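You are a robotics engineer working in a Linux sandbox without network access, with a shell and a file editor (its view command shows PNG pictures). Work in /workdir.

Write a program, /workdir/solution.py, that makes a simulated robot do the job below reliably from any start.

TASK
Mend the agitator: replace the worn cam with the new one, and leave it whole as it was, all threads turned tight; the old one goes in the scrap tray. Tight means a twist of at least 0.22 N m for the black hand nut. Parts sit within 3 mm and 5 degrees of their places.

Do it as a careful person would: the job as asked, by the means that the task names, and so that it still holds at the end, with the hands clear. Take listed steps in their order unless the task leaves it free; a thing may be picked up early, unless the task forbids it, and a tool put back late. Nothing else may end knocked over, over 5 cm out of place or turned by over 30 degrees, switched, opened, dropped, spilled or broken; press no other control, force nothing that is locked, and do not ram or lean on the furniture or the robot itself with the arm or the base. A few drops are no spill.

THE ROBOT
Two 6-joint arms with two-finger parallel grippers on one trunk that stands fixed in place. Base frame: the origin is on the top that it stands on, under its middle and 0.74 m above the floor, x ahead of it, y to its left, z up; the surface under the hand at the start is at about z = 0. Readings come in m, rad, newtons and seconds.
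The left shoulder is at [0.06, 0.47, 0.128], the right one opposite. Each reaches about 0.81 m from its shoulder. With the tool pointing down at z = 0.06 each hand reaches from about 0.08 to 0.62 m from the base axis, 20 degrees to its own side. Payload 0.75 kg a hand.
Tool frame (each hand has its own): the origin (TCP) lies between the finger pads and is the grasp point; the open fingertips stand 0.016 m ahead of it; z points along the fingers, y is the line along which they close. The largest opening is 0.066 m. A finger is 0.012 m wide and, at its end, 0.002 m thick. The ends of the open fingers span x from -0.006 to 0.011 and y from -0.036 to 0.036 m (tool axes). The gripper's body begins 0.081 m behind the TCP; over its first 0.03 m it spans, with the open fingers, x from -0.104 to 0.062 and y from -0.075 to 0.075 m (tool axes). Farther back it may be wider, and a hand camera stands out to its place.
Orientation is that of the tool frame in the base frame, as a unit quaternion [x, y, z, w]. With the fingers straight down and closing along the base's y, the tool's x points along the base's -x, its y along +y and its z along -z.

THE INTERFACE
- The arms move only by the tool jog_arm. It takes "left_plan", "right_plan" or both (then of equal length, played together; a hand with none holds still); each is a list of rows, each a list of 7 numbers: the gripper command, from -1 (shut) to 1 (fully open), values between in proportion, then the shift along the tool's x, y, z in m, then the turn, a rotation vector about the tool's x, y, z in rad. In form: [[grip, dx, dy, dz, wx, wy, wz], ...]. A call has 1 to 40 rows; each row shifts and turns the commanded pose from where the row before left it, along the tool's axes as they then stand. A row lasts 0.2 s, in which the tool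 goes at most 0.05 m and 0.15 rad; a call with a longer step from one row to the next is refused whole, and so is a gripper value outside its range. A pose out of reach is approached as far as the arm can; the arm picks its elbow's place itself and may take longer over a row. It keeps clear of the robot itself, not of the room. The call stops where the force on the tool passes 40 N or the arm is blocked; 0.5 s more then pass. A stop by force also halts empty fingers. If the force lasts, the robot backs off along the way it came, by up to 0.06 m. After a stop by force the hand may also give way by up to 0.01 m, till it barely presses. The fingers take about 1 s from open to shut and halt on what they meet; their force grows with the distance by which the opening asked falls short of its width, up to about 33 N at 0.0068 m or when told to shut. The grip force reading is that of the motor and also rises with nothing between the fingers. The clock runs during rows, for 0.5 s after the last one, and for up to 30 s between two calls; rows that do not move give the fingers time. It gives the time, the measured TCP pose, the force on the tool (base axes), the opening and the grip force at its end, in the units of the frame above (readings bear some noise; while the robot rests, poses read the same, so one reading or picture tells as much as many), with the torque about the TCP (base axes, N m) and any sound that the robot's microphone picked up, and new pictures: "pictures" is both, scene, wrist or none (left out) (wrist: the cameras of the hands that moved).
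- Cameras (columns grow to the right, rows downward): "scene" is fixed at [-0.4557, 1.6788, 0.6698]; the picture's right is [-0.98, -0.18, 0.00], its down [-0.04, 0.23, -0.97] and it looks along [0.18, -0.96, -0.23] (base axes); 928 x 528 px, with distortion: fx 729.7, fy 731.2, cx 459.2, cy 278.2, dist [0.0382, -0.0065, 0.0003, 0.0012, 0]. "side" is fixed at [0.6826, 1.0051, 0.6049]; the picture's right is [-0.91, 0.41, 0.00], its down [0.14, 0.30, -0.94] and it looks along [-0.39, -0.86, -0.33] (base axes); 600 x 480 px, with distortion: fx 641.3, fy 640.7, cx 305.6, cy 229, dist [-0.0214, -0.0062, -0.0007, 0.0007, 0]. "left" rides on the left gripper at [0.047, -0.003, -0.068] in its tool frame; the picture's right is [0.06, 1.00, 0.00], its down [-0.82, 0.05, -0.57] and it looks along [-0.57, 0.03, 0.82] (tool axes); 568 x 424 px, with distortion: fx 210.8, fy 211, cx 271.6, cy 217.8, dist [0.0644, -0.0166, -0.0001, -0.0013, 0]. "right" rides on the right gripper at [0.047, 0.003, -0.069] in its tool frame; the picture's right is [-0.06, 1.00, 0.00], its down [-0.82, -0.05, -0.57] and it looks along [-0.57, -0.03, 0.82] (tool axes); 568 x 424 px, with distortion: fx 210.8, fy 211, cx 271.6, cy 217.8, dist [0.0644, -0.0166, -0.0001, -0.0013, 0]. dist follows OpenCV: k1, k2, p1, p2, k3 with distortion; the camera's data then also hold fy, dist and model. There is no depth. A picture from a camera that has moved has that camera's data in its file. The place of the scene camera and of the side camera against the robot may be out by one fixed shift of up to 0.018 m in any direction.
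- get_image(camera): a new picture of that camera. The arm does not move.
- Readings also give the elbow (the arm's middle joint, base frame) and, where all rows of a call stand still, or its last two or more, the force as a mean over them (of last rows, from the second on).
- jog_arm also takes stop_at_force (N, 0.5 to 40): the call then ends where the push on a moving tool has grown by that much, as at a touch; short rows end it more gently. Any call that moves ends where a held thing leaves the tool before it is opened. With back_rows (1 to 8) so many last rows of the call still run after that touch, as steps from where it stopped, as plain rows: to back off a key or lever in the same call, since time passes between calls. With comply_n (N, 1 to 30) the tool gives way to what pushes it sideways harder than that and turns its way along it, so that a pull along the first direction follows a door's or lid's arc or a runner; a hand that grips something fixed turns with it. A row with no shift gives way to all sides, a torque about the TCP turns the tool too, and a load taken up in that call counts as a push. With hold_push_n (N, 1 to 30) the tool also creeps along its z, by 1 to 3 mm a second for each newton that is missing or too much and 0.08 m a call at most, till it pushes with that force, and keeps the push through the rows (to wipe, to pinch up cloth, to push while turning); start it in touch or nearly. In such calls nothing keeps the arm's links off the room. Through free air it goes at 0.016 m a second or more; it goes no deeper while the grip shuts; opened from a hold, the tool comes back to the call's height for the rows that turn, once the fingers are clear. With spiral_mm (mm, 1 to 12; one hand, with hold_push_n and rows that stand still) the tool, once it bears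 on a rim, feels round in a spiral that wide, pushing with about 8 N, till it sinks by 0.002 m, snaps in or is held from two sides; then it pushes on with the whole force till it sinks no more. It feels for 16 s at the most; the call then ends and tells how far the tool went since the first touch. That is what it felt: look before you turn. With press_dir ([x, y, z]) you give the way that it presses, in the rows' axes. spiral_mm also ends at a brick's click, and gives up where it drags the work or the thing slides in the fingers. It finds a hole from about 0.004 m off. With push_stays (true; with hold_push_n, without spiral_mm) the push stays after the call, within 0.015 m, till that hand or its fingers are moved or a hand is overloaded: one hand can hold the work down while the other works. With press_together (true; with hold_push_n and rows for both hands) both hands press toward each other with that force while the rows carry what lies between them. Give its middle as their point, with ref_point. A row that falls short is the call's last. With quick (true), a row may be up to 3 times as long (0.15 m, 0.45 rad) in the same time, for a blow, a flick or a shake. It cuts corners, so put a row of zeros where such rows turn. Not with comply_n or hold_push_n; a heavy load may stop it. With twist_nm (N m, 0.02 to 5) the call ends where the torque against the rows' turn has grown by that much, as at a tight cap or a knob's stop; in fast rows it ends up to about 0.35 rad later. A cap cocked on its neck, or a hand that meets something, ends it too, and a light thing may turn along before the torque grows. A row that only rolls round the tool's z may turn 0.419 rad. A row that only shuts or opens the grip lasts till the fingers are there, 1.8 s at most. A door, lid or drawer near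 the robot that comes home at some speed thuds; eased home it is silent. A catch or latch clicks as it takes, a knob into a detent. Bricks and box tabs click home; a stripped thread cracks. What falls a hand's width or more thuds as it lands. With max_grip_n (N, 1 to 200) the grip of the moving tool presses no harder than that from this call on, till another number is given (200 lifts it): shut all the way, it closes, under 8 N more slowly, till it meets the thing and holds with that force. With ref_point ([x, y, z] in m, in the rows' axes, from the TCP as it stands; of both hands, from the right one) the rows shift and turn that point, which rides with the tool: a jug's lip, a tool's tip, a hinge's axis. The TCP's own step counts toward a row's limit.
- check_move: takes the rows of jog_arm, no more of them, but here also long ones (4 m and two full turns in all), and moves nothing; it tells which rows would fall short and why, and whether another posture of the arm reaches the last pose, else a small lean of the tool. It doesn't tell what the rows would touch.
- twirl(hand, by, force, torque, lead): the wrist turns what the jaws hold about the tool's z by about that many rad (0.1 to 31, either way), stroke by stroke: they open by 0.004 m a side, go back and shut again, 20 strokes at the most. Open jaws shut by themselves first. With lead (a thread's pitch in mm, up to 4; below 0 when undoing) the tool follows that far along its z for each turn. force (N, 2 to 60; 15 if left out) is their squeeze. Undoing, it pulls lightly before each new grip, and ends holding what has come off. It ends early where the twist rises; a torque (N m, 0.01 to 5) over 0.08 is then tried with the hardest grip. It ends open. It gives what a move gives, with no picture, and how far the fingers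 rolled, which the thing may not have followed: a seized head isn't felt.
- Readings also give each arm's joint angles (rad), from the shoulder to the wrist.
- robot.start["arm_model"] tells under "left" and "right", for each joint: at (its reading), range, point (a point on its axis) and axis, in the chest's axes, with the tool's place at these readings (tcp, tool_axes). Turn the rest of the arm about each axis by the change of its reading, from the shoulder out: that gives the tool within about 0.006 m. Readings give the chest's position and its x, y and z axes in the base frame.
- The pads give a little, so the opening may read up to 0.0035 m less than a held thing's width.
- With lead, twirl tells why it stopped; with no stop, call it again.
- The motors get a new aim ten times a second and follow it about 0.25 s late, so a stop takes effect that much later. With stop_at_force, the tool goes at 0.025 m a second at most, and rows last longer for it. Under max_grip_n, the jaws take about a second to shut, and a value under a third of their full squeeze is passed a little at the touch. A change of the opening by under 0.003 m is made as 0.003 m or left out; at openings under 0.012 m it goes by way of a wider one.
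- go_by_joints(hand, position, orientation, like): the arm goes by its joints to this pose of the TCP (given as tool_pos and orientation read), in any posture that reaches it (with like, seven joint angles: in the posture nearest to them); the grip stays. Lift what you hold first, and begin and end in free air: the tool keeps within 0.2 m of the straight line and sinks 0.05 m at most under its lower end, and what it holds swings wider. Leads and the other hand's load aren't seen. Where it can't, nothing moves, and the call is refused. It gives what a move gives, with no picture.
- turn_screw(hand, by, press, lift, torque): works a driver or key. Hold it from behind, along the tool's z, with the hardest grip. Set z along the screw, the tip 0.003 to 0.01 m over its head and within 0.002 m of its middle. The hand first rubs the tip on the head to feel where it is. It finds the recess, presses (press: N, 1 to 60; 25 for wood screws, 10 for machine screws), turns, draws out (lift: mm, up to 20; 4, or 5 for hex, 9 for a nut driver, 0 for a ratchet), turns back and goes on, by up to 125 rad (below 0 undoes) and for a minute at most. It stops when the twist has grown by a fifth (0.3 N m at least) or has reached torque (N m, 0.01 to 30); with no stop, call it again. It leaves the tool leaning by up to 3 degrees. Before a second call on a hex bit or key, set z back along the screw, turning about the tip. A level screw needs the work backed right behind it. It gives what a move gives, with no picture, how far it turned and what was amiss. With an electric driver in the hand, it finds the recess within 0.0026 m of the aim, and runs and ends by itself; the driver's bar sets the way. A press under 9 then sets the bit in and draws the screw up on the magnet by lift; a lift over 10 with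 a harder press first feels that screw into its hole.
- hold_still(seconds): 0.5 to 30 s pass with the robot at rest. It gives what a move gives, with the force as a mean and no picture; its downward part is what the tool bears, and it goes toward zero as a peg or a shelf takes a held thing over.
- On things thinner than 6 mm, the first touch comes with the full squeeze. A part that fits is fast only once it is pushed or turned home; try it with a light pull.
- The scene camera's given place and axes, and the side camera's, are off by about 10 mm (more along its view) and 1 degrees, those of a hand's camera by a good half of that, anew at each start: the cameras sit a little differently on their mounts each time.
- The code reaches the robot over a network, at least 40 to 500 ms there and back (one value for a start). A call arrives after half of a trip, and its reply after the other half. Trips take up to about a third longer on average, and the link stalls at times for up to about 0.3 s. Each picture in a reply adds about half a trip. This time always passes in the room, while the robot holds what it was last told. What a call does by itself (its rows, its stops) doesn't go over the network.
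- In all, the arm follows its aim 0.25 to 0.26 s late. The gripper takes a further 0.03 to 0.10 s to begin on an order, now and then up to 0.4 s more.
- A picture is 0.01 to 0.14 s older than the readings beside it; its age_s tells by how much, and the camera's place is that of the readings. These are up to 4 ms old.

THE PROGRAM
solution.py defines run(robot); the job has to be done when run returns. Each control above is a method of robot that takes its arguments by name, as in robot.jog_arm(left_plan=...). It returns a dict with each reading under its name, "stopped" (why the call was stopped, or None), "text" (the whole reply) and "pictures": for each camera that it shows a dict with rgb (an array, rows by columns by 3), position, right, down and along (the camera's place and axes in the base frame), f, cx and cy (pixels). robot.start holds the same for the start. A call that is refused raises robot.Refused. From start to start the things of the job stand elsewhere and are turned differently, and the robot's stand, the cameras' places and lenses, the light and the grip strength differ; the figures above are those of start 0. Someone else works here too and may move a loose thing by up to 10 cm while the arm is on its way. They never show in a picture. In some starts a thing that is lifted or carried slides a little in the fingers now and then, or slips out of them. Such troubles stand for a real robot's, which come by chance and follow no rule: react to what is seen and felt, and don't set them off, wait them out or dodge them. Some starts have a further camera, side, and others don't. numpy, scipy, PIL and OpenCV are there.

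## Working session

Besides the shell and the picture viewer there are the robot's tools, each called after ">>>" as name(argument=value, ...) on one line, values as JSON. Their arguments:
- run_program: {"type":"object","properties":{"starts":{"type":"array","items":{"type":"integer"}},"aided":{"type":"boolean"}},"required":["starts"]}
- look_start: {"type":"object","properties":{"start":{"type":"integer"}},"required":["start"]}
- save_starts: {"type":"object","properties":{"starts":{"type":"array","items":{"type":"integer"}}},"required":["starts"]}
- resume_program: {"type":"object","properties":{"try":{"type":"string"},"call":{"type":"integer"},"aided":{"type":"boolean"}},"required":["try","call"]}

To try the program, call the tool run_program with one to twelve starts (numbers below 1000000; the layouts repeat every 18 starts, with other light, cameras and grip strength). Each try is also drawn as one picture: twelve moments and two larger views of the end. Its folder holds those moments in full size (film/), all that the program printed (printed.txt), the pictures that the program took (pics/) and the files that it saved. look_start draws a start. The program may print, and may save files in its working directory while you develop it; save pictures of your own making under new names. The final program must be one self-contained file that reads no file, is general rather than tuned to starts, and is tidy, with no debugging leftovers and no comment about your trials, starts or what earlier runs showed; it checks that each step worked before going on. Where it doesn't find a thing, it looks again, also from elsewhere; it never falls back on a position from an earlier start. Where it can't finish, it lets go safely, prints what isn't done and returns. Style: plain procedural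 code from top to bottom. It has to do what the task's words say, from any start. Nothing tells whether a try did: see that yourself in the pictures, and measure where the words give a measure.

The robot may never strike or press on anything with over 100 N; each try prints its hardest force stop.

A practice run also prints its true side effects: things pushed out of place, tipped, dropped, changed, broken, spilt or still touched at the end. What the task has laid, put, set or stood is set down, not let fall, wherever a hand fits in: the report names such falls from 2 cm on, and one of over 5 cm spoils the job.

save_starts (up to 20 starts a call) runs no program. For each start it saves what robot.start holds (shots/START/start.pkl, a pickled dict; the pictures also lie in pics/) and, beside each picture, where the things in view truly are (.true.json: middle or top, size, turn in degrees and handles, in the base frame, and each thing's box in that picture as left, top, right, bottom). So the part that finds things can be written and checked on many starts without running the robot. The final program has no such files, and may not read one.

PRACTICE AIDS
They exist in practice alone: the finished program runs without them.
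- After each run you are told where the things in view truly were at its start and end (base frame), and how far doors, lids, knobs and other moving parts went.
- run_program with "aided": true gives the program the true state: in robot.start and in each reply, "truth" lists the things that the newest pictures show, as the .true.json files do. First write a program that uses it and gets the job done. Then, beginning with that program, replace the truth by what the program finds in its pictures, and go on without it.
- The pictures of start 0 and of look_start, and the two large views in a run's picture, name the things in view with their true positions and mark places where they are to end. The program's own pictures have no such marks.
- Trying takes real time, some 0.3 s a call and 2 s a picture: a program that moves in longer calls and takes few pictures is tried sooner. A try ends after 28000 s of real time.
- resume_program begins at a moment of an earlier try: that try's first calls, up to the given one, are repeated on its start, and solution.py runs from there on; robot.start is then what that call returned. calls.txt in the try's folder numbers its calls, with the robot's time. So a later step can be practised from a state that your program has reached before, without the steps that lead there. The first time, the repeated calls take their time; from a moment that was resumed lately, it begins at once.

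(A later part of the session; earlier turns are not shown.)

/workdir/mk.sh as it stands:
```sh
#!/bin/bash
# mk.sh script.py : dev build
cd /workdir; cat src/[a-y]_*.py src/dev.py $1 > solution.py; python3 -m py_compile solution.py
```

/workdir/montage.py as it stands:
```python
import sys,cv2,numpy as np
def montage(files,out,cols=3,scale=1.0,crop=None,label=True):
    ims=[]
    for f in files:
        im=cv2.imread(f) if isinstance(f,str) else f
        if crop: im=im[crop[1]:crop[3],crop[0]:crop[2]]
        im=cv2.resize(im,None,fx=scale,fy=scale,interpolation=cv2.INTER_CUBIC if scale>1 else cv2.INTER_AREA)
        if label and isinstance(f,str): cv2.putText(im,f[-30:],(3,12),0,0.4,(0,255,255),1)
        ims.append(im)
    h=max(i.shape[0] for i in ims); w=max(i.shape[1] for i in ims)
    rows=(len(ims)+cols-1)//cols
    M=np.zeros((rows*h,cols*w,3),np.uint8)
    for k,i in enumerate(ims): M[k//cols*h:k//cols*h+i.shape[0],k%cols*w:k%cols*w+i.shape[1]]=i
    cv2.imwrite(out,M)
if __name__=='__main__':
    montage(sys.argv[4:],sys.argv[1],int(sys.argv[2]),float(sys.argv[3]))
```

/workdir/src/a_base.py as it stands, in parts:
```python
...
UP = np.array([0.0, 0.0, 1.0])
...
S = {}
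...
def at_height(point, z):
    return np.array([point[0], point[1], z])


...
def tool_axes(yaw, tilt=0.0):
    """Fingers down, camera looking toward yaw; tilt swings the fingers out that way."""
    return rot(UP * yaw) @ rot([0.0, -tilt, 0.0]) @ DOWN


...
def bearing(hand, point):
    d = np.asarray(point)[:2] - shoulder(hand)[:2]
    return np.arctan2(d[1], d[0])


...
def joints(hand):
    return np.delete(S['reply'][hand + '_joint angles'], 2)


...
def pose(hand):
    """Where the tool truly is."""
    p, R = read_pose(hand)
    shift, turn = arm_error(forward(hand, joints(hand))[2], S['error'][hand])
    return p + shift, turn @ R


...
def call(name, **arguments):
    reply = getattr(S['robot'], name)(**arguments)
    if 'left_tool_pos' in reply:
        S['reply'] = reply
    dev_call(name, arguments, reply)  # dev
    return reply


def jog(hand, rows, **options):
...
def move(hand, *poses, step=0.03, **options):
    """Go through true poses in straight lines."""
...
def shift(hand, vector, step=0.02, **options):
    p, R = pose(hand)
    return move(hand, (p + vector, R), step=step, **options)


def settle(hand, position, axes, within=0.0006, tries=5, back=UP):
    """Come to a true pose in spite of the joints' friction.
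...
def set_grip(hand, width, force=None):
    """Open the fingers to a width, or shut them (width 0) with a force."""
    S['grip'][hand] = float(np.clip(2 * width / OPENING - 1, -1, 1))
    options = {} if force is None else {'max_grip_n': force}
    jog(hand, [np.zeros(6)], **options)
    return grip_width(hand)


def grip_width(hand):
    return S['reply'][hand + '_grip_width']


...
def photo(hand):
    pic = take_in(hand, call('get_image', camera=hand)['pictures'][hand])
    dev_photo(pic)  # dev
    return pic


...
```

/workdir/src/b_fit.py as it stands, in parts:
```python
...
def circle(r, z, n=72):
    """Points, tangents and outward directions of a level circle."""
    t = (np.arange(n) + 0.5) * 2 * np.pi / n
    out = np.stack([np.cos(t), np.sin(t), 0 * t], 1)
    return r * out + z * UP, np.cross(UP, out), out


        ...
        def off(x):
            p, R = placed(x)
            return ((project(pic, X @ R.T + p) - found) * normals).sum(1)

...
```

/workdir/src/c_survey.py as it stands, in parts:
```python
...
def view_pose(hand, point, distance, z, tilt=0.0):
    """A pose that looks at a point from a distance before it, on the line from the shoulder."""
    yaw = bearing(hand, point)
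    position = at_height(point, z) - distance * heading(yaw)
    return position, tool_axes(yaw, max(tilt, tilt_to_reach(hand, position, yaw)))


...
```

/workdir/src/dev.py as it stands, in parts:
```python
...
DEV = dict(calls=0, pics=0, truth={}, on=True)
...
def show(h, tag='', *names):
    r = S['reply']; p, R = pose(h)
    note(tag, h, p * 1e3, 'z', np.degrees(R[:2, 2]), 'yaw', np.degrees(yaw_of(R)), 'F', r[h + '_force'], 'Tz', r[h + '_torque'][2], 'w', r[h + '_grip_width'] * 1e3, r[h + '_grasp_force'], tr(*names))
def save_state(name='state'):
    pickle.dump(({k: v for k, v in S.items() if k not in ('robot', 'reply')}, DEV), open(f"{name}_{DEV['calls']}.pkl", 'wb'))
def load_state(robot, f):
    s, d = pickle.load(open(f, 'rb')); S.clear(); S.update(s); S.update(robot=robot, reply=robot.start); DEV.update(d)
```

>>> resume_program(try="runs/010_start0", call=90, aided=true)

```text
start 0: the program ran to its end; ended at 156 s after 48 calls; force stops 0; side effects: agitator auger is still touched; agitator nut is still touched; picture: runs/011_start0/film.png
truly, at the start (base frame, m): agitator base middle [0.218, -0.028, 0.096], turned -53.0 degrees; agitator auger middle [0.218, -0.028, 0.09], turned -53.0 degrees; new cam middle [0.295, 0.285, 0.016], turned -90.0 degrees; thrust ring middle [0.218, -0.028, 0.153], turned -53.0 degrees; black hand nut middle [0.218, -0.028, 0.169], turned -53.0 degrees; blue softener cap middle [0.218, -0.028, 0.201], turned -53.0 degrees; worn cam middle [0.218, -0.028, 0.136], turned -53.0 degrees; scrap tray top [0.308, -0.278, 0.005], turned -115.0 degrees; scrap tray middle [0.308, -0.278, 0.015], turned -115.0 degrees; agitator leaflet middle [0.53, -0.021, 0.133], turned -95.0 degrees; spares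 tray middle [0.315, 0.24, 0.007], turned -90.0 degrees
truly, at the end (base frame, m): agitator base middle [0.22, -0.035, 0.096], turned -53.0 degrees; agitator auger middle [0.22, -0.035, 0.09], turned -53.0 degrees; new cam middle [0.295, 0.285, 0.016], turned -90.0 degrees; thrust ring middle [0.22, -0.035, 0.153], turned -53.0 degrees; black hand nut middle [0.22, -0.035, 0.176], turned -50.0 degrees; blue softener cap middle [0.099, -0.206, 0.02], turned -39.0 degrees; worn cam middle [0.22, -0.035, 0.136], turned -53.0 degrees; scrap tray top [0.308, -0.278, 0.005], turned -115.0 degrees; scrap tray middle [0.308, -0.278, 0.015], turned -115.0 degrees; agitator leaflet middle [0.53, -0.021, 0.133], turned -95.0 degrees; spares tray middle [0.315, 0.24, 0.007], turned -90.0 degrees
```

```bash
cd /workdir && d=$(ls -d runs/* | tail -1); echo $d; grep -v -e ' mount ' $d/dbg.txt | cut -c1-250; ls $d/state* $d/pics/*.png | tr '\n' ' '; tail -3 $d/calls.txt
```

```text
runs/011_start0
[91 89s] first right [218.57 -30.48 181.07] z [-0.22 -0.23] yaw 72.224 F [-3.0, 1.1, 1.6] Tz -0.380 w 32.700 32.900 
[91 89s] -0.051 [-0.08, -0.32, -0.38]
[92 90s] first right [218.47 -30.48 181.08] z [-0.31 -0.32] yaw 75.345 F [-2.5, -0.8, 1.5] Tz -0.330 w 32.700 32.900 
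[92 90s] -0.103 [-0.02, -0.39, -0.33]
[93 91s] first right [218.47 -30.47 180.97] z [-0.23 -0.27] yaw 77.949 F [-0.2, 3.4, 4.1] Tz -0.260 w 32.700 32.900 
[93 91s] -0.148 [-0.1, -0.21, -0.26]
[94 92s] first right [218.37 -30.47 180.97] z [-0.22 -0.3 ] yaw 81.120 F [0.5, 4.9, 6.8] Tz -0.260 w 32.700 33.400 
[94 92s] -0.204 [0.0, -0.28, -0.26]
[95 92s] first right [218.27 -30.37 180.97] z [-0.29 -0.24] yaw 84.043 F [-1.1, 2.3, 4.9] Tz -0.200 w 32.700 32.800 
[95 92s] -0.255 [0.02, -0.3, -0.2]
[96 93s] first right [218.17 -30.37 180.97] z [-0.21 -0.2 ] yaw 86.717 F [-0.8, 2.1, 5.4] Tz -0.180 w 32.700 33.700 
[96 93s] -0.302 [0.05, -0.22, -0.18]
[98 95s] turned right [217.05 -33.32 180.96] z [-0.22 -1.21] yaw -124.309 F [-1.8, -3.0, 7.3] Tz -0.080 w 32.700 32.700 nut:[219, -35, 170] y113 t0 | base:[219, -35, 96] y-53 t0
[98 95s] [ 1.23  0.4   1.19 -0.06  1.61 -2.9 ]
[101 101s] back right [217.44 -31.   179.93] z [-0.23 -0.49] yaw -95.796 F [-0.4, -0.7, 1.1] Tz 0.060 w 45.600 0.000 
[103 102s] shut right [218.36 -31.18 179.84] z [-0.16 -0.58] yaw -96.043 F [-0.6, -1.5, -0.2] Tz 0.040 w 31.700 32.700 nut:[219, -35, 170] y113 t0
[105 106s] turned right [218.56 -31.4  180.71] z [-0.01 -0.71] yaw -125.251 F [-2.4, -5.1, -3.8] Tz -0.070 w 31.500 32.700 nut:[219, -35, 171] y87 t0 | base:[219, -35, 96] y-53 t0
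[105 106s] [ 1.23  0.4   1.19 -0.06  1.6  -2.88]
[108 112s] back right [217.96 -30.68 180.04] z [-0.41 -0.81] yaw -95.937 F [0.2, 1.7, -0.4] Tz 0.040 w 46.500 0.100 
[110 112s] shut right [217.97 -31.18 180.12] z [-0.42 -0.97] yaw -96.096 F [-1.3, -4.2, 0.5] Tz 0.120 w 31.600 32.800 nut:[220, -35, 171] y87 t0
[112 117s] turned right [218.38 -31.47 180.82] z [-0.41 -0.92] yaw -125.338 F [-0.8, 2.9, 1.9] Tz -0.130 w 31.400 32.900 nut:[220, -35, 172] y55 t0 | base:[220, -35, 96] y-53 t0
[112 117s] [ 1.22  0.41  1.18 -0.05  1.61 -2.88]
[115 122s] back right [217.88 -31.57 181.23] z [-0.55 -0.95] yaw -95.441 F [-0.7, -2.3, 0.6] Tz 0.050 w 46.400 0.200 
[117 123s] shut right [217.98 -31.77 181.32] z [-0.49 -1.04] yaw -96.010 F [1.6, 1.4, 0.9] Tz 0.110 w 32.200 33.100 nut:[220, -35, 172] y55 t0
[119 127s] turned right [218.19 -31.67 181.6 ] z [-0.51 -1.23] yaw -125.575 F [-1.0, 0.8, 0.8] Tz -0.040 w 31.500 32.800 nut:[220, -35, 173] y20 t0 | base:[220, -35, 96] y-53 t0
[119 127s] [ 1.22  0.41  1.17 -0.05  1.62 -2.88]
[122 133s] back right [218.68 -30.87 181.52] z [-0.4  -1.12] yaw -95.593 F [-0.4, -2.1, -0.3] Tz 0.030 w 46.500 0.000 
[124 134s] shut right [218.09 -31.07 181.22] z [-0.58 -1.12] yaw -96.000 F [0.1, 1.5, 1.2] Tz 0.080 w 32.200 33.100 nut:[220, -35, 173] y21 t0
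[126 138s] turned right [218.79 -30.88 181.91] z [-0.52 -1.23] yaw -125.711 F [0.5, 1.3, 1.1] Tz -0.090 w 31.500 33.100 nut:[220, -35, 174] y-15 t0 | base:[220, -35, 96] y-53 t0
[126 138s] [ 1.22  0.41  1.16 -0.05  1.63 -2.88]
[129 143s] back right [218.88 -30.38 181.93] z [-0.41 -1.12] yaw -95.736 F [-0.2, 0.8, 0.2] Tz 0.060 w 46.500 0.000 
[131 144s] shut right [218.28 -29.78 181.75] z [-0.58 -0.96] yaw -96.146 F [0.0, 1.4, 1.5] Tz 0.070 w 32.100 33.500 nut:[220, -35, 174] y-15 t0
[133 149s] turned right [219.38 -29.89 182.53] z [-0.47 -1.08] yaw -125.710 F [-1.4, -2.9, -3.6] Tz -0.100 w 31.600 32.900 nut:[220, -35, 176] y-50 t0 | base:[220, -35, 96] y-53 t0
[133 149s] [ 1.22  0.41  1.16 -0.05  1.62 -2.88]
[136 154s] back right [218.39 -31.79 183.28] z [-0.75 -1.59] yaw -95.714 F [-0.4, -4.6, -2.3] Tz 0.050 w 45.600 0.000 
[138 156s] shut right [218.39 -31.29 183.  ] z [-0.76 -1.43] yaw -96.126 F [-1.8, -2.0, 0.2] Tz 0.040 w 32.400 33.000 nut:[220, -35, 176] y-50 t0
runs/011_start0/pics/109_left.png runs/011_start0/pics/119_right.png runs/011_start0/pics/120_left.png runs/011_start0/pics/125_right.png runs/011_start0/pics/128_right.png runs/011_start0/pics/129_left.png runs/011_start0/pics/134_right.png runs/011_start0/pics/136_right.png runs/011_start0/pics/137_left.png runs/011_start0/pics/142_right.png runs/011_start0/pics/144_right.png runs/011_start0/pics/145_left.png runs/011_start0/pics/150_right.png runs/011_start0/pics/153_right.png runs/011_start0/pics/154_left.png runs/011_start0/pics/158_right.png runs/011_start0/pics/161_right.png runs/011_start0/pics/162_left.png runs/011_start0/pics/166_right.png runs/011_start0/state_103.pkl runs/011_start0/state_110.pkl runs/011_start0/state_117.pkl runs/011_start0/state_124.pkl runs/011_start0/state_131.pkl runs/011_start0/state_138.pkl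 136 154.0 s jog_arm
137 155.5 s jog_arm
138 155.6 s get_image
```

```bash
cd /workdir && cat > e10.py <<'E'
def roll(h,to,rise=0.0,step=0.41,**o):
    a=to-joints(h)[5]; n=int(np.ceil(abs(a)/step))
    return jog(h,[[0,0,-rise/n,0,0,a/n]]*n,**o)
def run(robot):
    load_state(robot,'/workdir/runs/011_start0/state_138.pkl')
    h='right'
    for k in range(24):
        roll(h,-2.9,0.00115); z0=pose(h)[0][2]
        jog(h,[[0,0,-0.004,0,0,0]]*2); photo(h); show(h,'pulled','nut','base'); save_state()
        if pose(h)[0][2]>z0+0.005:
            jog(h,[[0,0,-0.004,0,0,0]]*2); photo(h); show(h,'pulled more','nut','base'); save_state()
            if pose(h)[0][2]>z0+0.011: break
            jog(h,[[0,0,0.004,0,0,0]]*2)
        jog(h,[[0,0,0.004,0,0,0]]*2)
        set_grip(h,0.046); roll(h,2.9); set_grip(h,0)
    photo('left')
E
./mk.sh e10.py
```

```text
(no output)
```

>>> resume_program(try="runs/011_start0", call=138, aided=true)

```text
start 0: the program ran to its end; ended at 173 s after 13 calls; force stops 0; side effects: agitator auger is still touched; agitator nut is still touched; picture: runs/012_start0/film.png
truly, at the start (base frame, m): agitator base middle [0.218, -0.028, 0.096], turned -53.0 degrees; agitator auger middle [0.218, -0.028, 0.09], turned -53.0 degrees; new cam middle [0.295, 0.285, 0.016], turned -90.0 degrees; thrust ring middle [0.218, -0.028, 0.153], turned -53.0 degrees; black hand nut middle [0.218, -0.028, 0.169], turned -53.0 degrees; blue softener cap middle [0.218, -0.028, 0.201], turned -53.0 degrees; worn cam middle [0.218, -0.028, 0.136], turned -53.0 degrees; scrap tray top [0.308, -0.278, 0.005], turned -115.0 degrees; scrap tray middle [0.308, -0.278, 0.015], turned -115.0 degrees; agitator leaflet middle [0.53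, -0.021, 0.133], turned -95.0 degrees; spares tray middle [0.315, 0.24, 0.007], turned -90.0 degrees
truly, at the end (base frame, m): agitator base middle [0.22, -0.035, 0.096], turned -53.0 degrees; agitator auger middle [0.22, -0.035, 0.09], turned -53.0 degrees; new cam middle [0.295, 0.285, 0.016], turned -90.0 degrees; thrust ring middle [0.22, -0.035, 0.153], turned -53.0 degrees; black hand nut middle [0.219, -0.036, 0.194], turned -117.0 degrees; blue softener cap middle [0.099, -0.206, 0.02], turned -39.0 degrees; worn cam middle [0.22, -0.035, 0.136], turned -53.0 degrees; scrap tray top [0.308, -0.278, 0.005], turned -115.0 degrees; scrap tray middle [0.308, -0.278, 0.015], turned -115.0 degrees; agitator leaflet middle [0.53, -0.021, 0.133], turned -95.0 degrees; spares tray middle [0.315, 0.24, 0.007], turned -90.0 degrees
```

```bash
cd /workdir && d=$(ls -d runs/* | tail -1); echo $d; grep -v -e ' mount ' $d/dbg.txt | cut -c1-250; ls $d/state* $d/pics/*.png | tr '\n' ' '; tail -3 $d/calls.txt
```

```text
runs/012_start0
[141 160s] pulled right [218.82 -30.89 183.53] z [-0.85 -2.2 ] yaw -124.557 F [-2.7, -8.6, -15.0] Tz -0.060 w 31.500 30.000 nut:[220, -35, 177] y-87 t0 | base:[220, -35, 96] y-53 t0
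[148 172s] pulled right [219.4  -30.54 189.51] z [-0.73 -1.49] yaw -124.947 F [0.9, 0.0, -3.9] Tz -0.100 w 31.900 32.900 nut:[219, -35, 185] y-117 t2 | base:[220, -35, 96] y-53 t0
[150 173s] pulled more right [219.22 -30.95 198.79] z [-0.67 -1.59] yaw -124.850 F [-2.3, -3.2, -2.8] Tz -0.050 w 31.900 32.700 nut:[219, -36, 194] y-117 t2 | base:[220, -35, 96] y-53 t0
runs/012_start0/pics/167_right.png runs/012_start0/pics/171_right.png runs/012_start0/pics/179_right.png runs/012_start0/pics/181_right.png runs/012_start0/pics/182_left.png runs/012_start0/state_141.pkl runs/012_start0/state_148.pkl runs/012_start0/state_150.pkl 149 172.8 s jog_arm
150 172.8 s get_image
151 173.1 s get_image
```

```bash
cd /workdir && cat > e11.py <<'E'
def roll(h,to,rise=0.0,step=0.41,**o):
    a=to-joints(h)[5]; n=int(np.ceil(abs(a)/step))
    return jog(h,[[0,0,-rise/n,0,0,a/n]]*n,**o)
def park(h,name,spot,z):
    R2=tool_axes(bearing(h,spot))
    move(h,(at_height(spot,0.24),R2),(at_height(spot,z),R2)); photo(h); show(h,'above',name)
    shift(h,-0.05*UP,step=0.005,stop_at_force=5); photo(h); show(h,'down',name)
    set_grip(h,min(0.066,grip_width(h)+0.018)); photo(h); show(h,'open',name)
    move(h,(at_height(spot,0.07),R2)); set_grip(h,0.066); photo(h); show(h,'up',name)
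    move(h,(at_height(spot,0.24),R2))
def run(robot):
    load_state(robot,'/workdir/runs/012_start0/state_150.pkl')
    h='right'; A=np.array([0.2190,-0.0305,0]); R=tool_axes(bearing(h,A))
    for k in range(3):
        jog(h,[[0,0,-0.005,0,0,0]]*2); photo(h); show(h,'up','nut'); photo('left')
    roll(h,0); photo(h); show(h,'rolled','nut'); save_state()
    park(h,'nut',np.array([0.18,-0.19,0]),0.04)
    for name,z in (('ring',0.166),('worn cam',0.145)):
        move(h,view_pose(h,A,0.07,0.23)); photo(h)
        move(h,(at_height(A,0.225),R)); photo(h)
        settle(h,at_height(A,z+0.03),R,within=0.001,tries=2); photo(h); show(h,'over',name)
        settle(h,at_height(A,z),R,within=0.001,tries=2); photo(h); show(h,'at',name)
        set_grip(h,0,15); photo(h); show(h,'shut',name); photo('left'); save_state()
        for k in range(8):
            jog(h,[[0,0,-0.005,0,0,0]]*2); photo(h); show(h,'up',name,'base')
        photo('left'); save_state()
        if name=='ring': park(h,name,np.array([0.14,-0.27,0]),0.04)
        else: park(h,name,np.array([0.308,-0.278,0]),0.06)
    for d,z in ((0.12,0.2),(0.07,0.23),(0,0.24),(0,0.21)):
        move(h,view_pose(h,A,d,z)); photo(h)
    call('get_image',camera='side'); save_state()
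E
./mk.sh e11.py
```

```text
(no output)
```

>>> resume_program(try="runs/012_start0", call=151, aided=true)

```text
start 0: the program ran to its end; ended at 265 s after 109 calls; force stops 0; side effects: agitator auger is still touched; picture: runs/013_start0/film.png
truly, at the start (base frame, m): agitator base middle [0.218, -0.028, 0.096], turned -53.0 degrees; agitator auger middle [0.218, -0.028, 0.09], turned -53.0 degrees; new cam middle [0.295, 0.285, 0.016], turned -90.0 degrees; thrust ring middle [0.218, -0.028, 0.153], turned -53.0 degrees; black hand nut middle [0.218, -0.028, 0.169], turned -53.0 degrees; blue softener cap middle [0.218, -0.028, 0.201], turned -53.0 degrees; worn cam middle [0.218, -0.028, 0.136], turned -53.0 degrees; scrap tray top [0.308, -0.278, 0.005], turned -115.0 degrees; scrap tray middle [0.308, -0.278, 0.015], turned -115.0 degrees; agitator leaflet middle [0.53, -0.021, 0.133], turned -95.0 degrees; spares tray middle [0.315, 0.24, 0.007], turned -90.0 degrees
truly, at the end (base frame, m): agitator base middle [0.22, -0.035, 0.096], turned -53.0 degrees; agitator auger middle [0.22, -0.036, 0.09], turned -53.0 degrees; new cam middle [0.295, 0.285, 0.016], turned -90.0 degrees; thrust ring middle [0.139, -0.27, 0.006], turned -52.0 degrees; black hand nut middle [0.175, -0.183, 0.011], turned 70.0 degrees; blue softener cap middle [0.099, -0.206, 0.02], turned -39.0 degrees; worn cam middle [0.31, -0.284, 0.016], turned -87.0 degrees; scrap tray top [0.312, -0.284, 0.005], turned -115.0 degrees; scrap tray middle [0.312, -0.284, 0.015], turned -115.0 degrees; agitator leaflet middle [0.53, -0.021, 0.133], turned -95.0 degrees; spares tray middle [0.315, 0.24, 0.007], turned -90.0 degrees
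```

```bash
cd /workdir && d=$(ls -d runs/* | tail -1); echo $d; grep -v -e ' mount ' $d/dbg.txt | cut -c1-220; cd $d; ls state* pics/*.png | tr '\n' ' '; tail -3 calls.txt
```

```text
runs/013_start0
[152 174s] up right [219.03 -31.   211.43] z [-0.56 -1.28] yaw -124.881 F [-3.3, -5.1, -3.8] Tz -0.090 w 31.900 32.900 nut:[219, -36, 207] y-117 t2
[155 176s] up right [219.07 -31.06 225.07] z [-0.44 -0.98] yaw -124.856 F [-2.8, -7.9, -4.6] Tz -0.080 w 31.900 33.800 nut:[219, -36, 220] y-117 t2
[158 177s] up right [219.24 -30.89 236.11] z [-0.41 -0.99] yaw -124.727 F [-2.7, -8.6, -5.0] Tz -0.040 w 31.900 33.200 nut:[219, -36, 231] y-117 t2
[161 179s] rolled right [220.08 -30.18 235.45] z [-0.3  -1.33] yaw 70.336 F [-2.0, -6.1, -2.1] Tz 0.030 w 31.900 32.900 nut:[223, -31, 231] y77 t3
[163 183s] above right [ 177.07 -182.42   45.81] z [0.28 1.2 ] yaw 66.173 F [0.5, 0.6, 1.6] Tz -0.010 w 31.900 32.900 nut:[176, -183, 41] y74 t2
[164 185s]    >> jog_arm {'stop_at_force': 5} ["stopped in row 8 (right hand): the force on the tool changed by as much as was asked; the commanded pose now lies on the row's line, as far along as the tool got"]
[165 185s] down right [ 176.32 -183.87   19.86] z [0.25 1.28] yaw 66.353 F [0.1, 1.4, 2.0] Tz 0.000 w 31.500 32.600 nut:[176, -184, 15] y70 t2
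[167 186s] open right [ 174.62 -183.71   19.97] z [-0.19  1.13] yaw 66.267 F [-1.5, -0.1, 1.6] Tz -0.100 w 49.500 0.100 nut:[175, -183, 11] y70 t0
[170 188s] up right [ 178.48 -194.64   64.41] z [-0.3  -1.25] yaw 67.192 F [-1.3, -0.4, -2.7] Tz -0.040 w 66.000 0.000 nut:[175, -183, 11] y70 t0
[178 198s] over right [218.64 -30.33 194.6 ] z [0.02 0.09] yaw 70.047 F [-0.6, -0.5, 1.5] Tz -0.010 w 66.000 0.000 ring:[220, -35, 153] y-53 t0
[180 200s] at right [219.81 -30.54 167.57] z [ 0.06 -0.16] yaw 70.112 F [0.7, 1.2, 2.5] Tz -0.070 w 66.000 0.200 ring:[220, -35, 153] y-53 t0
[182 202s] shut right [219.63 -30.9  166.08] z [-0.4  -0.48] yaw 70.113 F [-1.7, 0.3, 4.8] Tz 0.060 w 47.000 12.400 ring:[220, -35, 153] y-51 t0
[185 203s] up right [219.62 -30.95 170.46] z [-0.52 -0.7 ] yaw 70.175 F [-1.0, -3.1, -4.6] Tz 0.030 w 47.000 12.400 ring:[220, -36, 158] y-51 t0 | base:[220, -35, 96] y-53 t0
[187 205s] up right [219.91 -31.25 181.62] z [-0.41 -1.05] yaw 70.226 F [-0.8, -1.0, 0.1] Tz -0.060 w 47.000 11.900 ring:[221, -36, 169] y-51 t0 | base:[220, -35, 96] y-53 t0
[189 206s] up right [220.09 -31.16 190.23] z [-0.39 -0.9 ] yaw 70.215 F [-3.3, -6.6, -3.3] Tz -0.040 w 47.000 12.600 ring:[221, -36, 177] y-51 t0 | base:[220, -35, 96] y-53 t0
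[191 207s] up right [220.29 -30.68 201.54] z [-0.29 -0.83] yaw 70.168 F [-2.8, -6.9, -3.8] Tz -0.010 w 47.000 12.900 ring:[221, -36, 189] y-51 t0 | base:[220, -35, 96] y-53 t0
[193 208s] up right [219.81 -31.79 210.71] z [-0.36 -0.9 ] yaw 70.269 F [-3.6, -6.2, -2.8] Tz -0.030 w 47.000 13.000 ring:[221, -37, 198] y-51 t0 | base:[220, -35, 96] y-53 t0
[195 209s] up right [220.06 -31.02 222.35] z [-0.35 -0.9 ] yaw 70.246 F [-2.7, -7.5, -3.5] Tz -0.030 w 47.000 12.400 ring:[221, -36, 209] y-51 t0 | base:[220, -35, 96] y-53 t0
[197 210s] up right [220.73 -29.14 232.39] z [-0.32 -0.91] yaw 70.288 F [-2.3, -8.3, -4.8] Tz 0.020 w 47.000 12.600 ring:[222, -34, 220] y-51 t0 | base:[220, -35, 96] y-53 t0
[199 212s] up right [220.6  -29.26 241.72] z [-0.27 -0.76] yaw 70.232 F [-3.5, -7.5, -4.5] Tz 0.010 w 47.000 12.100 ring:[222, -34, 229] y-51 t0 | base:[220, -35, 96] y-53 t0
[202 216s] above right [ 142.27 -265.96   44.38] z [0.5  0.95] yaw 68.781 F [-1.2, 1.4, 1.1] Tz -0.080 w 47.000 12.400 ring:[138, -270, 32] y-52 t1
[203 218s]    >> jog_arm {'stop_at_force': 5} ["stopped in row 8 (right hand): the force on the tool changed by as much as was asked; the commanded pose now lies on the row's line, as far along as the tool got"]
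[204 218s] down right [ 142.77 -265.78   18.95] z [0.58 0.92] yaw 68.608 F [1.0, 0.1, 2.3] Tz -0.020 w 47.000 12.700 ring:[139, -270, 7] y-52 t1
[206 220s] open right [ 144.05 -266.     19.12] z [0.65 0.83] yaw 68.683 F [0.3, -0.5, -0.7] Tz 0.070 w 65.000 0.000 ring:[139, -270, 6] y-52 t0
[209 222s] up right [ 136.81 -274.77   67.12] z [-0.28 -0.62] yaw 67.996 F [1.3, -0.6, -2.8] Tz 0.060 w 65.000 0.100 ring:[139, -270, 6] y-52 t0
[217 231s] over right [219.07 -30.73 175.61] z [-0.06  0.18] yaw 69.854 F [-0.6, 0.9, 1.3] Tz -0.070 w 65.000 0.200 worn cam:[220, -36, 136] y-53 t0
[220 235s] at right [218.28 -32.26 146.16] z [ 0.17 -0.09] yaw 70.298 F [0.0, 0.9, 2.9] Tz -0.070 w 65.000 0.100 worn cam:[220, -36, 136] y-53 t0
[222 237s] shut right [219.01 -32.71 144.76] z [-0.03 -0.38] yaw 70.300 F [-1.5, -2.0, 2.2] Tz -0.010 w 44.800 12.800 worn cam:[220, -36, 136] y-53 t0
[225 238s] up right [219.19 -32.74 149.2 ] z [-0.21 -0.92] yaw 70.367 F [-1.8, -4.6, -3.2] Tz -0.030 w 44.800 12.700 worn cam:[220, -36, 140] y-53 t0 | base:[220, -35, 96] y-53 t0
[227 240s] up right [219.15 -32.83 157.68] z [-0.34 -1.14] yaw 70.307 F [-1.7, -5.0, -2.5] Tz 0.000 w 44.800 12.800 worn cam:[220, -36, 149] y-53 t1 | base:[220, -35, 96] y-53 t0
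[229 241s] up right [219.32 -32.8  165.56] z [-0.37 -1.3 ] yaw 70.391 F [-1.0, -4.1, -3.1] Tz -0.010 w 44.800 12.400 worn cam:[220, -36, 157] y-53 t1 | base:[220, -35, 96] y-53 t0
[231 242s] up right [219.   -33.42 175.23] z [-0.49 -1.53] yaw 70.406 F [-1.6, -4.5, -1.5] Tz -0.030 w 44.800 12.900 worn cam:[220, -36, 167] y-53 t1 | base:[220, -35, 96] y-53 t0
[233 243s] up right [219.19 -32.33 187.35] z [-0.37 -1.31] yaw 70.356 F [-1.8, -5.2, -2.8] Tz -0.070 w 44.800 13.000 worn cam:[220, -35, 178] y-53 t1 | base:[220, -35, 96] y-53 t0
[235 244s] up right [219.09 -32.44 196.25] z [-0.36 -1.31] yaw 70.454 F [-2.1, -6.2, -3.2] Tz -0.070 w 44.800 12.700 worn cam:[220, -35, 187] y-53 t1 | base:[220, -35, 96] y-53 t0
[237 245s] up right [219.3  -32.19 209.7 ] z [-0.2  -0.92] yaw 70.514 F [-3.2, -7.1, -3.0] Tz -0.090 w 44.800 13.100 worn cam:[220, -35, 201] y-53 t1 | base:[220, -35, 96] y-53 t0
[239 246s] up right [218.84 -32.51 220.11] z [-0.18 -0.92] yaw 70.626 F [-2.9, -7.4, -4.2] Tz -0.010 w 44.800 12.500 worn cam:[220, -35, 211] y-53 t1 | base:[220, -35, 96] y-53 t0
[242 251s] above right [ 309.82 -272.23   62.34] z [0.12 1.17] yaw 37.572 F [-0.1, 0.0, 1.2] Tz 0.020 w 44.700 12.300 worn cam:[307, -278, 52] y-86 t1
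[243 254s]    >> jog_arm {'stop_at_force': 5} ["stopped in row 10 (right hand): the force on the tool changed by as much as was asked; the commanded pose now lies on the row's line, as far along as the tool got"]
[244 254s] down right [ 309.86 -272.16   25.76] z [0.25 1.11] yaw 37.401 F [-1.3, -0.7, 0.5] Tz -0.050 w 44.500 15.900 worn cam:[306, -278, 16] y-86 t0
[246 255s] open right [ 309.57 -272.05   25.87] z [0.1  1.18] yaw 37.257 F [0.2, 0.5, 2.9] Tz -0.010 w 62.400 0.000 worn cam:[310, -284, 16] y-87 t0
[249 257s] up right [ 305.55 -279.91   65.04] z [-0.57 -0.72] yaw 38.143 F [0.2, 1.2, -3.1] Tz 0.060 w 65.600 0.000 worn cam:[310, -284, 16] y-87 t0
pics/183_left.png pics/185_right.png pics/186_left.png pics/189_right.png pics/190_left.png pics/192_right.png pics/193_left.png pics/195_right.png pics/197_right.png pics/200_right.png pics/202_right.png pics/205_right.png pics/208_right.png pics/210_right.png pics/214_right.png pics/216_right.png pics/218_right.png pics/219_left.png pics/221_right.png pics/223_right.png pics/225_right.png pics/228_right.png pics/230_right.png pics/232_right.png pics/234_right.png pics/236_right.png pics/237_left.png pics/239_right.png pics/242_right.png pics/244_right.png pics/247_right.png pics/250_right.png pics/252_right.png pics/256_right.png pics/259_right.png pics/261_right.png pics/262_left.png pics/264_right.png pics/266_right.png pics/268_right.png pics/270_right.png pics/272_right.png pics/275_right.png pics/277_right.png pics/279_right.png pics/280_left.png pics/282_right.png pics/284_right.png pics/286_right.png pics/290_right.png pics/293_right.png pics/295_right.png pics/297_right.png pics/299_right.png pics/300_side.png state_161.pkl state_183.pkl state_200.pkl state_223.pkl state_240.pkl state_259.pkl 258 265.1 s jog_arm
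259 265.2 s get_image
260 265.4 s get_image
```

```bash
cd /workdir && P=runs/013_start0/pics; python3 montage.py v/a.png 3 1.0 $P/195_right.png $P/205_right.png $P/214_right.png $P/239_right.png $P/247_right.png $P/256_right.png $P/282_right.png $P/295_right.png $P/299_right.png
```

```text
(no output)
```

View /workdir/v/a.png

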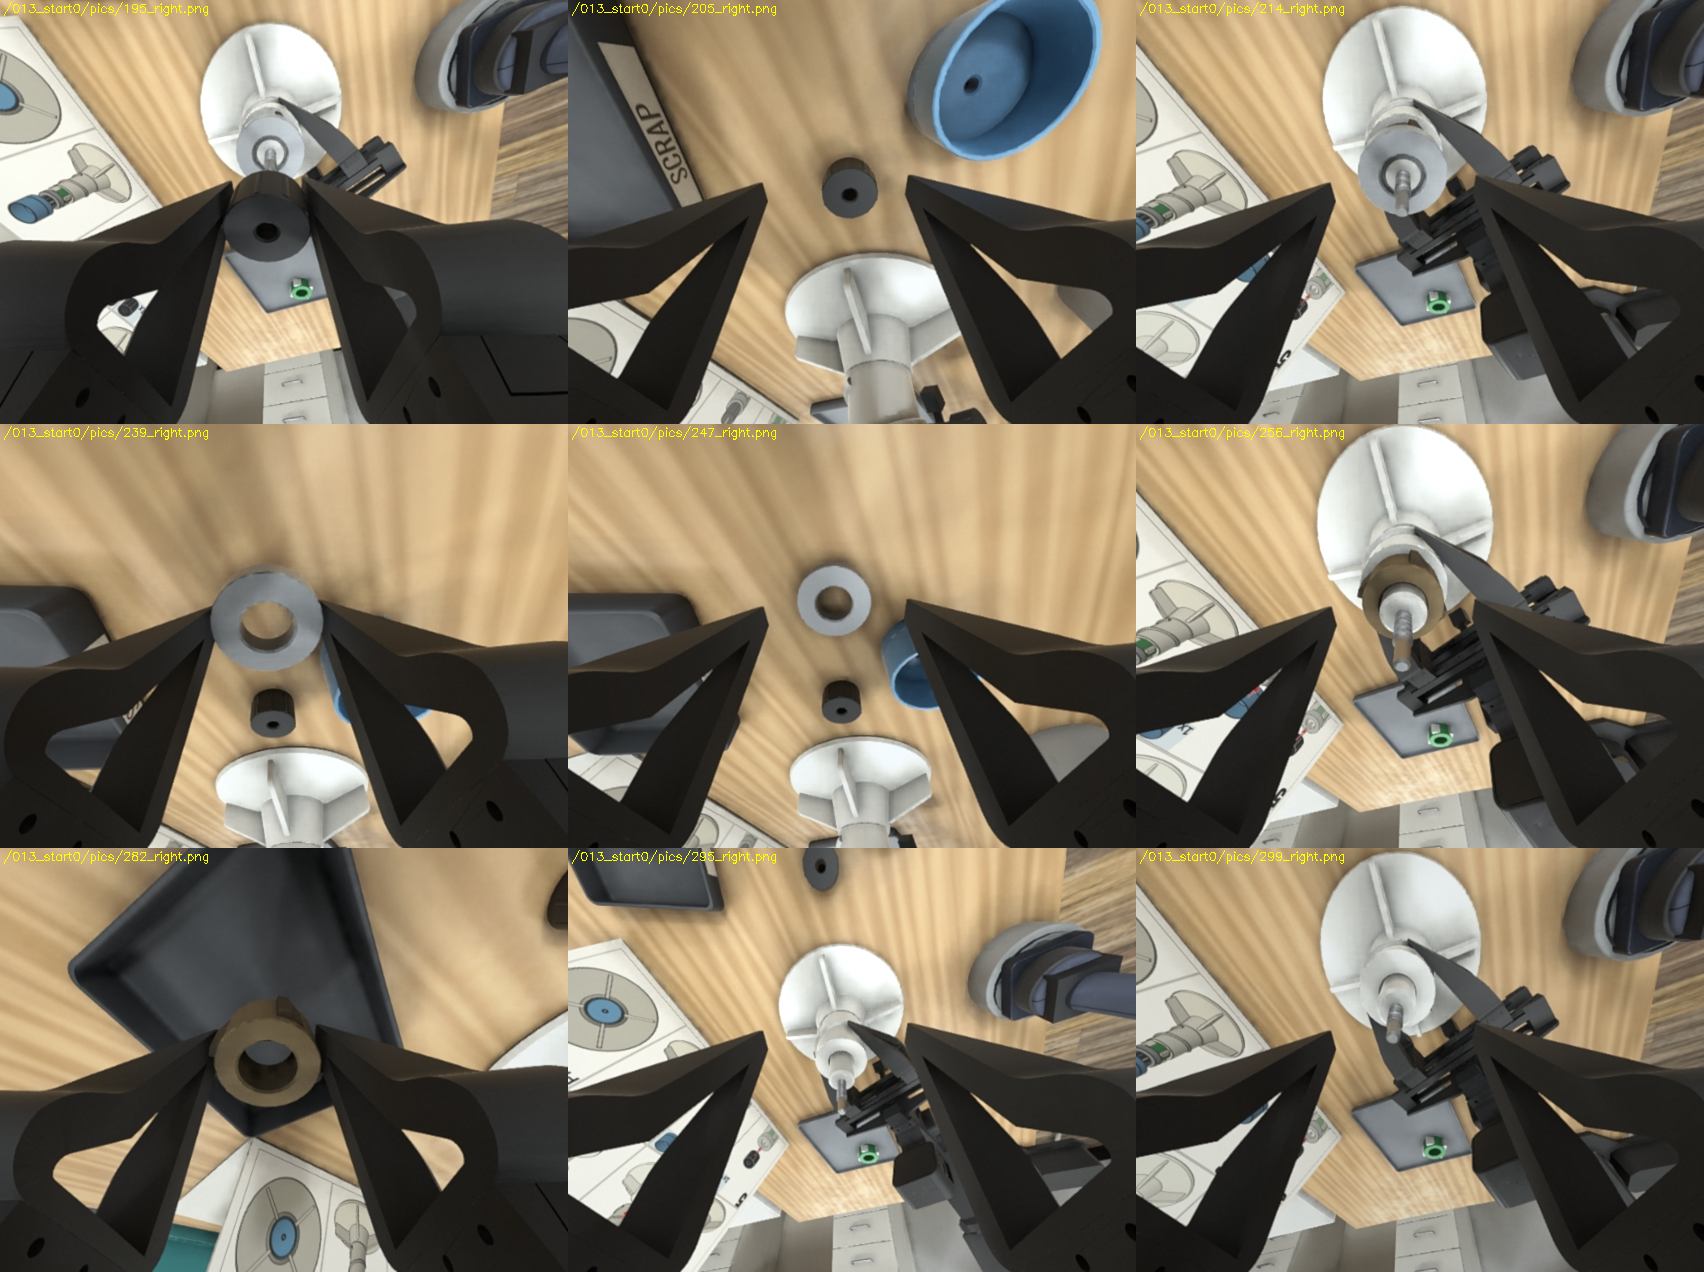

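```bash
cd /workdir && P=runs/013_start0/pics; python3 - <<'E'
from montage import *
P='runs/013_start0/pics/'
def c(f,x,y,w=110,h=130): 
    im=cv2.imread(P+f); return cv2.resize(im[y:y+h,x:x+w],None,fx=4,fy=4,interpolation=cv2.INTER_CUBIC)
montage([c('214_right.png',212,100),c('256_right.png',212,120),c('295_right.png',218,150),c('299_right.png',205,80)],'v/a.png',4)
montage([P+'183_left.png',P+'193_left.png',P+'237_left.png',P+'280_left.png'],'v/b.png',4,1.5,crop=(130,150,430,424))
E
```

```text
(no output)
```

View /workdir/v/a.png

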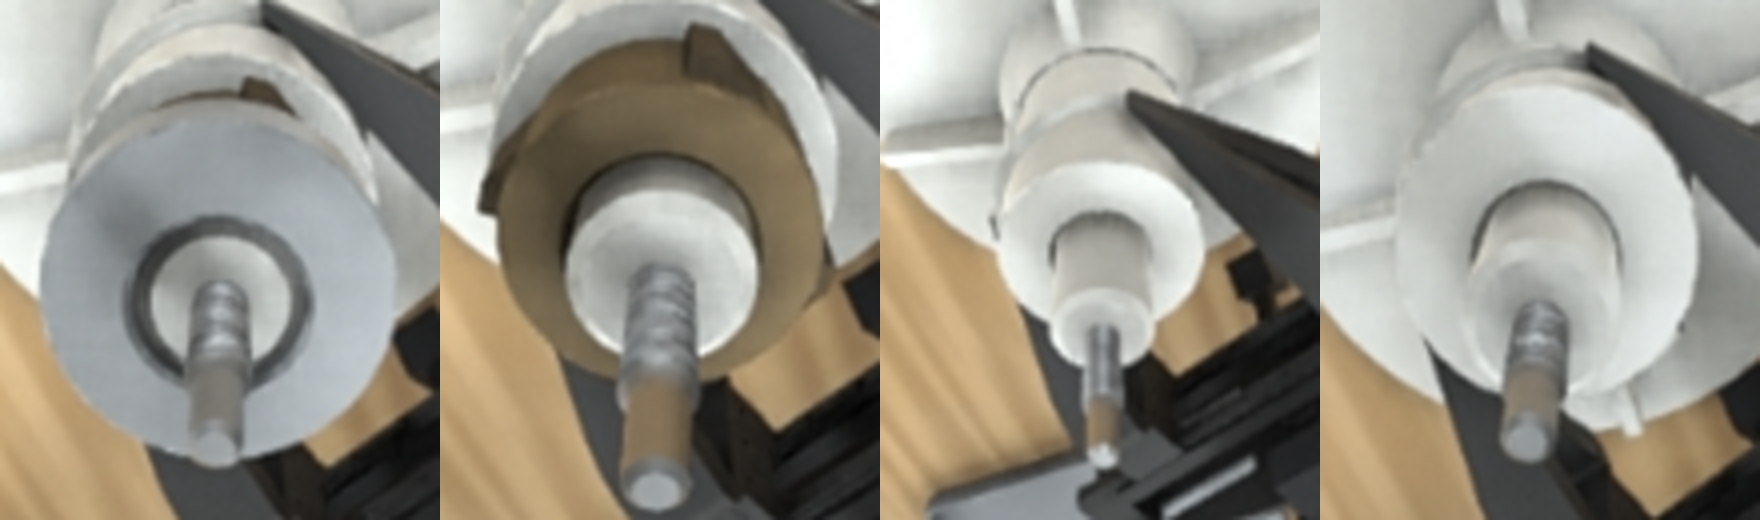

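View /workdir/v/b.png

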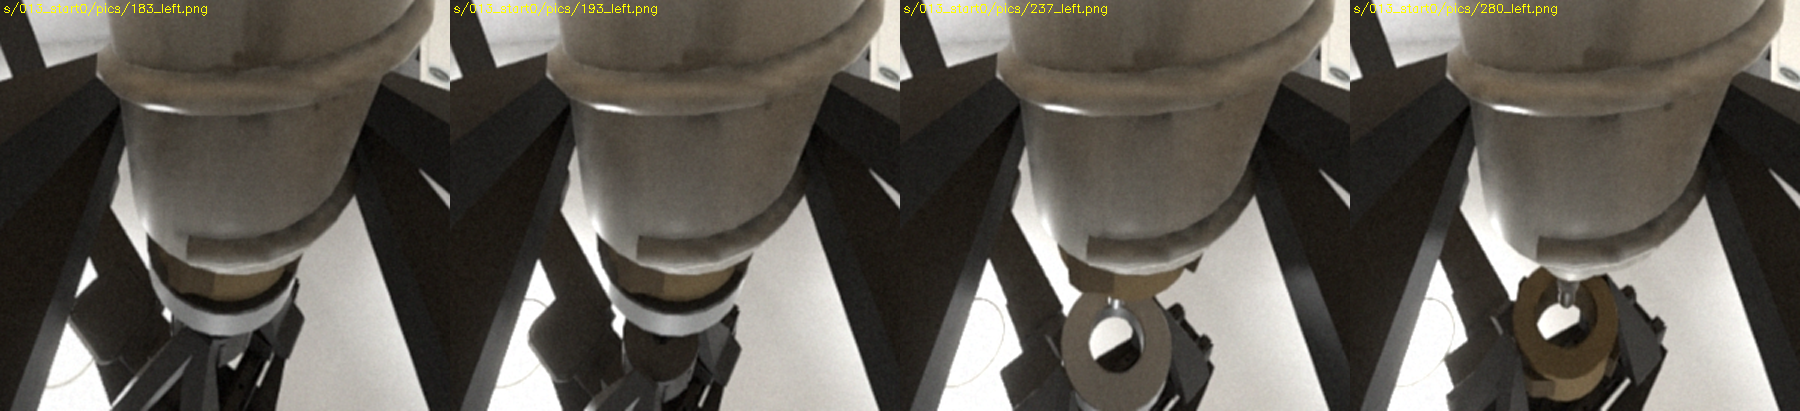

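```bash
cd /workdir
cat > off.py <<'E'
import glob,sys,os
src=''.join(open(f).read() for f in sorted(glob.glob('/workdir/src/[a-y]_*.py')))+open('/workdir/src/dev.py').read()
exec(compile(src,'src','exec'))
DEV['offline']=True
from montage import montage
def load(f):
    d=pickle.load(open(f,'rb')); S.clear(); S.update(d['S']); S['reply']=d['reply']; DEV['truth']=d['truth']
    d['rgb']=d['rgb'].astype(np.float32); return d
def draw(pic,sets,scale=3,box=None,half=90):
    im=cv2.resize(pic['rgb'].astype(np.uint8)[...,::-1],None,fx=scale,fy=scale,interpolation=cv2.INTER_CUBIC).copy()
    cols=[(0,0,255),(0,255,0),(255,255,0),(0,255,255),(255,0,255)]
    for k,px in enumerate(sets):
        for u,v in px: cv2.circle(im,(int((u+.5)*scale*4),int((v+.5)*scale*4)),5,cols[k%5],-1,cv2.LINE_AA,2)
    if box is not None:
        im=cv2.copyMakeBorder(im,*(4*[half*scale]),cv2.BORDER_CONSTANT)
        u,v=(np.clip(box,0,[567,423])*scale).astype(int); im=im[v:v+2*half*scale,u:u+2*half*scale]
    return im
E
python3 - <<'E'
exec(open('/workdir/off.py').read())
for r in ('008','009','013'):
  for f in sorted(glob.glob(f'runs/{r}_start0/p*.pkl')):
    d=load(f); print(f[5:8],f[-7:-4],d['hand'][0],d['calls'],(d['tool'][0]*1e3).round(),round(d['width']*1e3),end=' | ')
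E
```

```text
008 001 l 4 [150. 212. 299.] 66 | 008 002 l 6 [168. 150. 267.] 66 | 008 003 l 8 [160. 161. 154.] 66 | 008 004 l 10 [186.  83. 228.] 66 | 008 005 l 12 [208.  16. 276.] 66 | 008 006 r 15 [ 146. -212.  297.] 66 | 008 007 r 17 [ 166. -196.  269.] 66 | 008 008 r 19 [ 153. -204.  150.] 66 | 008 009 r 21 [ 182. -128.  227.] 66 | 008 010 r 23 [206. -67. 277.] 66 | 008 011 l 26 [195.  66. 112.] 66 | 008 012 l 29 [209.  24. 106.] 66 | 008 013 l 31 [224. -22. 103.] 66 | 008 014 l 33 [223. -23. 103.] 48 | 008 015 l 35 [224. -28. 103.] 48 | 008 016 r 40 [218. -22. 251.] 66 | 008 017 r 42 [220. -22. 197.] 66 | 008 018 r 44 [221. -23. 197.] 55 | 008 019 r 46 [221. -24. 197.] 55 | 008 020 r 48 [221. -25. 198.] 55 | 008 021 r 50 [220. -25. 202.] 56 | 008 022 r 52 [221. -24. 212.] 55 | 008 023 r 54 [221. -24. 219.] 55 | 008 024 r 56 [221. -24. 225.] 55 | 008 025 r 58 [221. -25. 234.] 55 | 008 026 r 60 [221. -25. 241.] 55 | 008 027 r 62 [221. -25. 248.] 55 | 008 028 r 64 [221. -25. 253.] 55 | 009 029 r 67 [ 103. -195.   55.] 55 | 009 030 r 69 [ 103. -197.   19.] 55 | 009 031 r 71 [ 103. -197.   19.] 66 | 009 032 r 73 [ 101. -205.   86.] 66 | 009 033 r 75 [196. -81. 242.] 66 | 009 034 r 77 [216. -30. 243.] 66 | 009 035 r 81 [219. -30. 211.] 66 | 013 060 r 152 [219. -31. 211.] 32 | 013 061 l 153 [225. -31. 103.] 48 | 013 062 r 155 [219. -31. 225.] 32 | 013 063 l 156 [225. -31. 103.] 48 | 013 064 r 158 [219. -31. 236.] 32 | 013 065 l 159 [225. -31. 103.] 48 | 013 066 r 161 [221. -30. 235.] 32 | 013 067 r 163 [ 177. -183.   45.] 32 | 013 068 r 165 [ 177. -184.   19.] 32 | 013 069 r 167 [ 175. -184.   20.] 50 | 013 070 r 170 [ 179. -195.   64.] 66 | 013 071 r 173 [ 197. -100.  233.] 66 | 013 072 r 175 [221. -32. 225.] 66 | 013 073 r 178 [219. -30. 194.] 66 | 013 074 r 180 [220. -30.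 167.] 66 | 013 075 r 182 [220. -31. 165.] 47 | 013 076 l 183 [225. -31. 103.] 48 | 013 077 r 185 [220. -31. 170.] 47 | 013 078 r 187 [220. -31. 182.] 47 | 013 079 r 189 [221. -31. 190.] 47 | 013 080 r 191 [220. -31. 201.] 47 | 013 081 r 193 [220. -32. 210.] 47 | 013 082 r 195 [220. -31. 222.] 47 | 013 083 r 197 [221. -29. 233.] 47 | 013 084 r 199 [221. -29. 241.] 47 | 013 085 l 200 [225. -31. 103.] 48 | 013 086 r 202 [ 143. -266.   43.] 47 | 013 087 r 204 [ 143. -265.   18.] 47 | 013 088 r 206 [ 145. -266.   19.] 65 | 013 089 r 209 [ 137. -275.   67.] 65 | 013 090 r 212 [201. -96. 237.] 65 | 013 091 r 214 [220. -30. 225.] 65 | 013 092 r 217 [219. -31. 175.] 65 | 013 093 r 220 [218. -32. 146.] 65 | 013 094 r 222 [219. -33. 144.] 45 | 013 095 l 223 [225. -31. 103.] 48 | 013 096 r 225 [220. -33. 149.] 45 | 013 097 r 227 [219. -33. 157.] 45 | 013 098 r 229 [220. -33. 166.] 45 | 013 099 r 231 [219. -33. 175.] 45 | 013 100 r 233 [220. -32. 187.] 45 | 013 101 r 235 [220. -33. 196.] 45 | 013 102 r 237 [220. -32. 209.] 45 | 013 103 r 239 [219. -33. 220.] 45 | 013 104 l 240 [225. -31. 103.] 48 | 013 105 r 242 [ 310. -272.   61.] 45 | 013 106 r 244 [ 310. -273.   25.] 44 | 013 107 r 246 [ 310. -272.   26.] 62 | 013 108 r 249 [ 306. -280.   65.] 66 | 013 109 r 252 [ 180. -146.  202.] 66 | 013 110 r 254 [195. -97. 230.] 66 | 013 111 r 256 [217. -28. 242.] 66 | 013 112 r 258 [218. -24. 202.] 66 | 
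```

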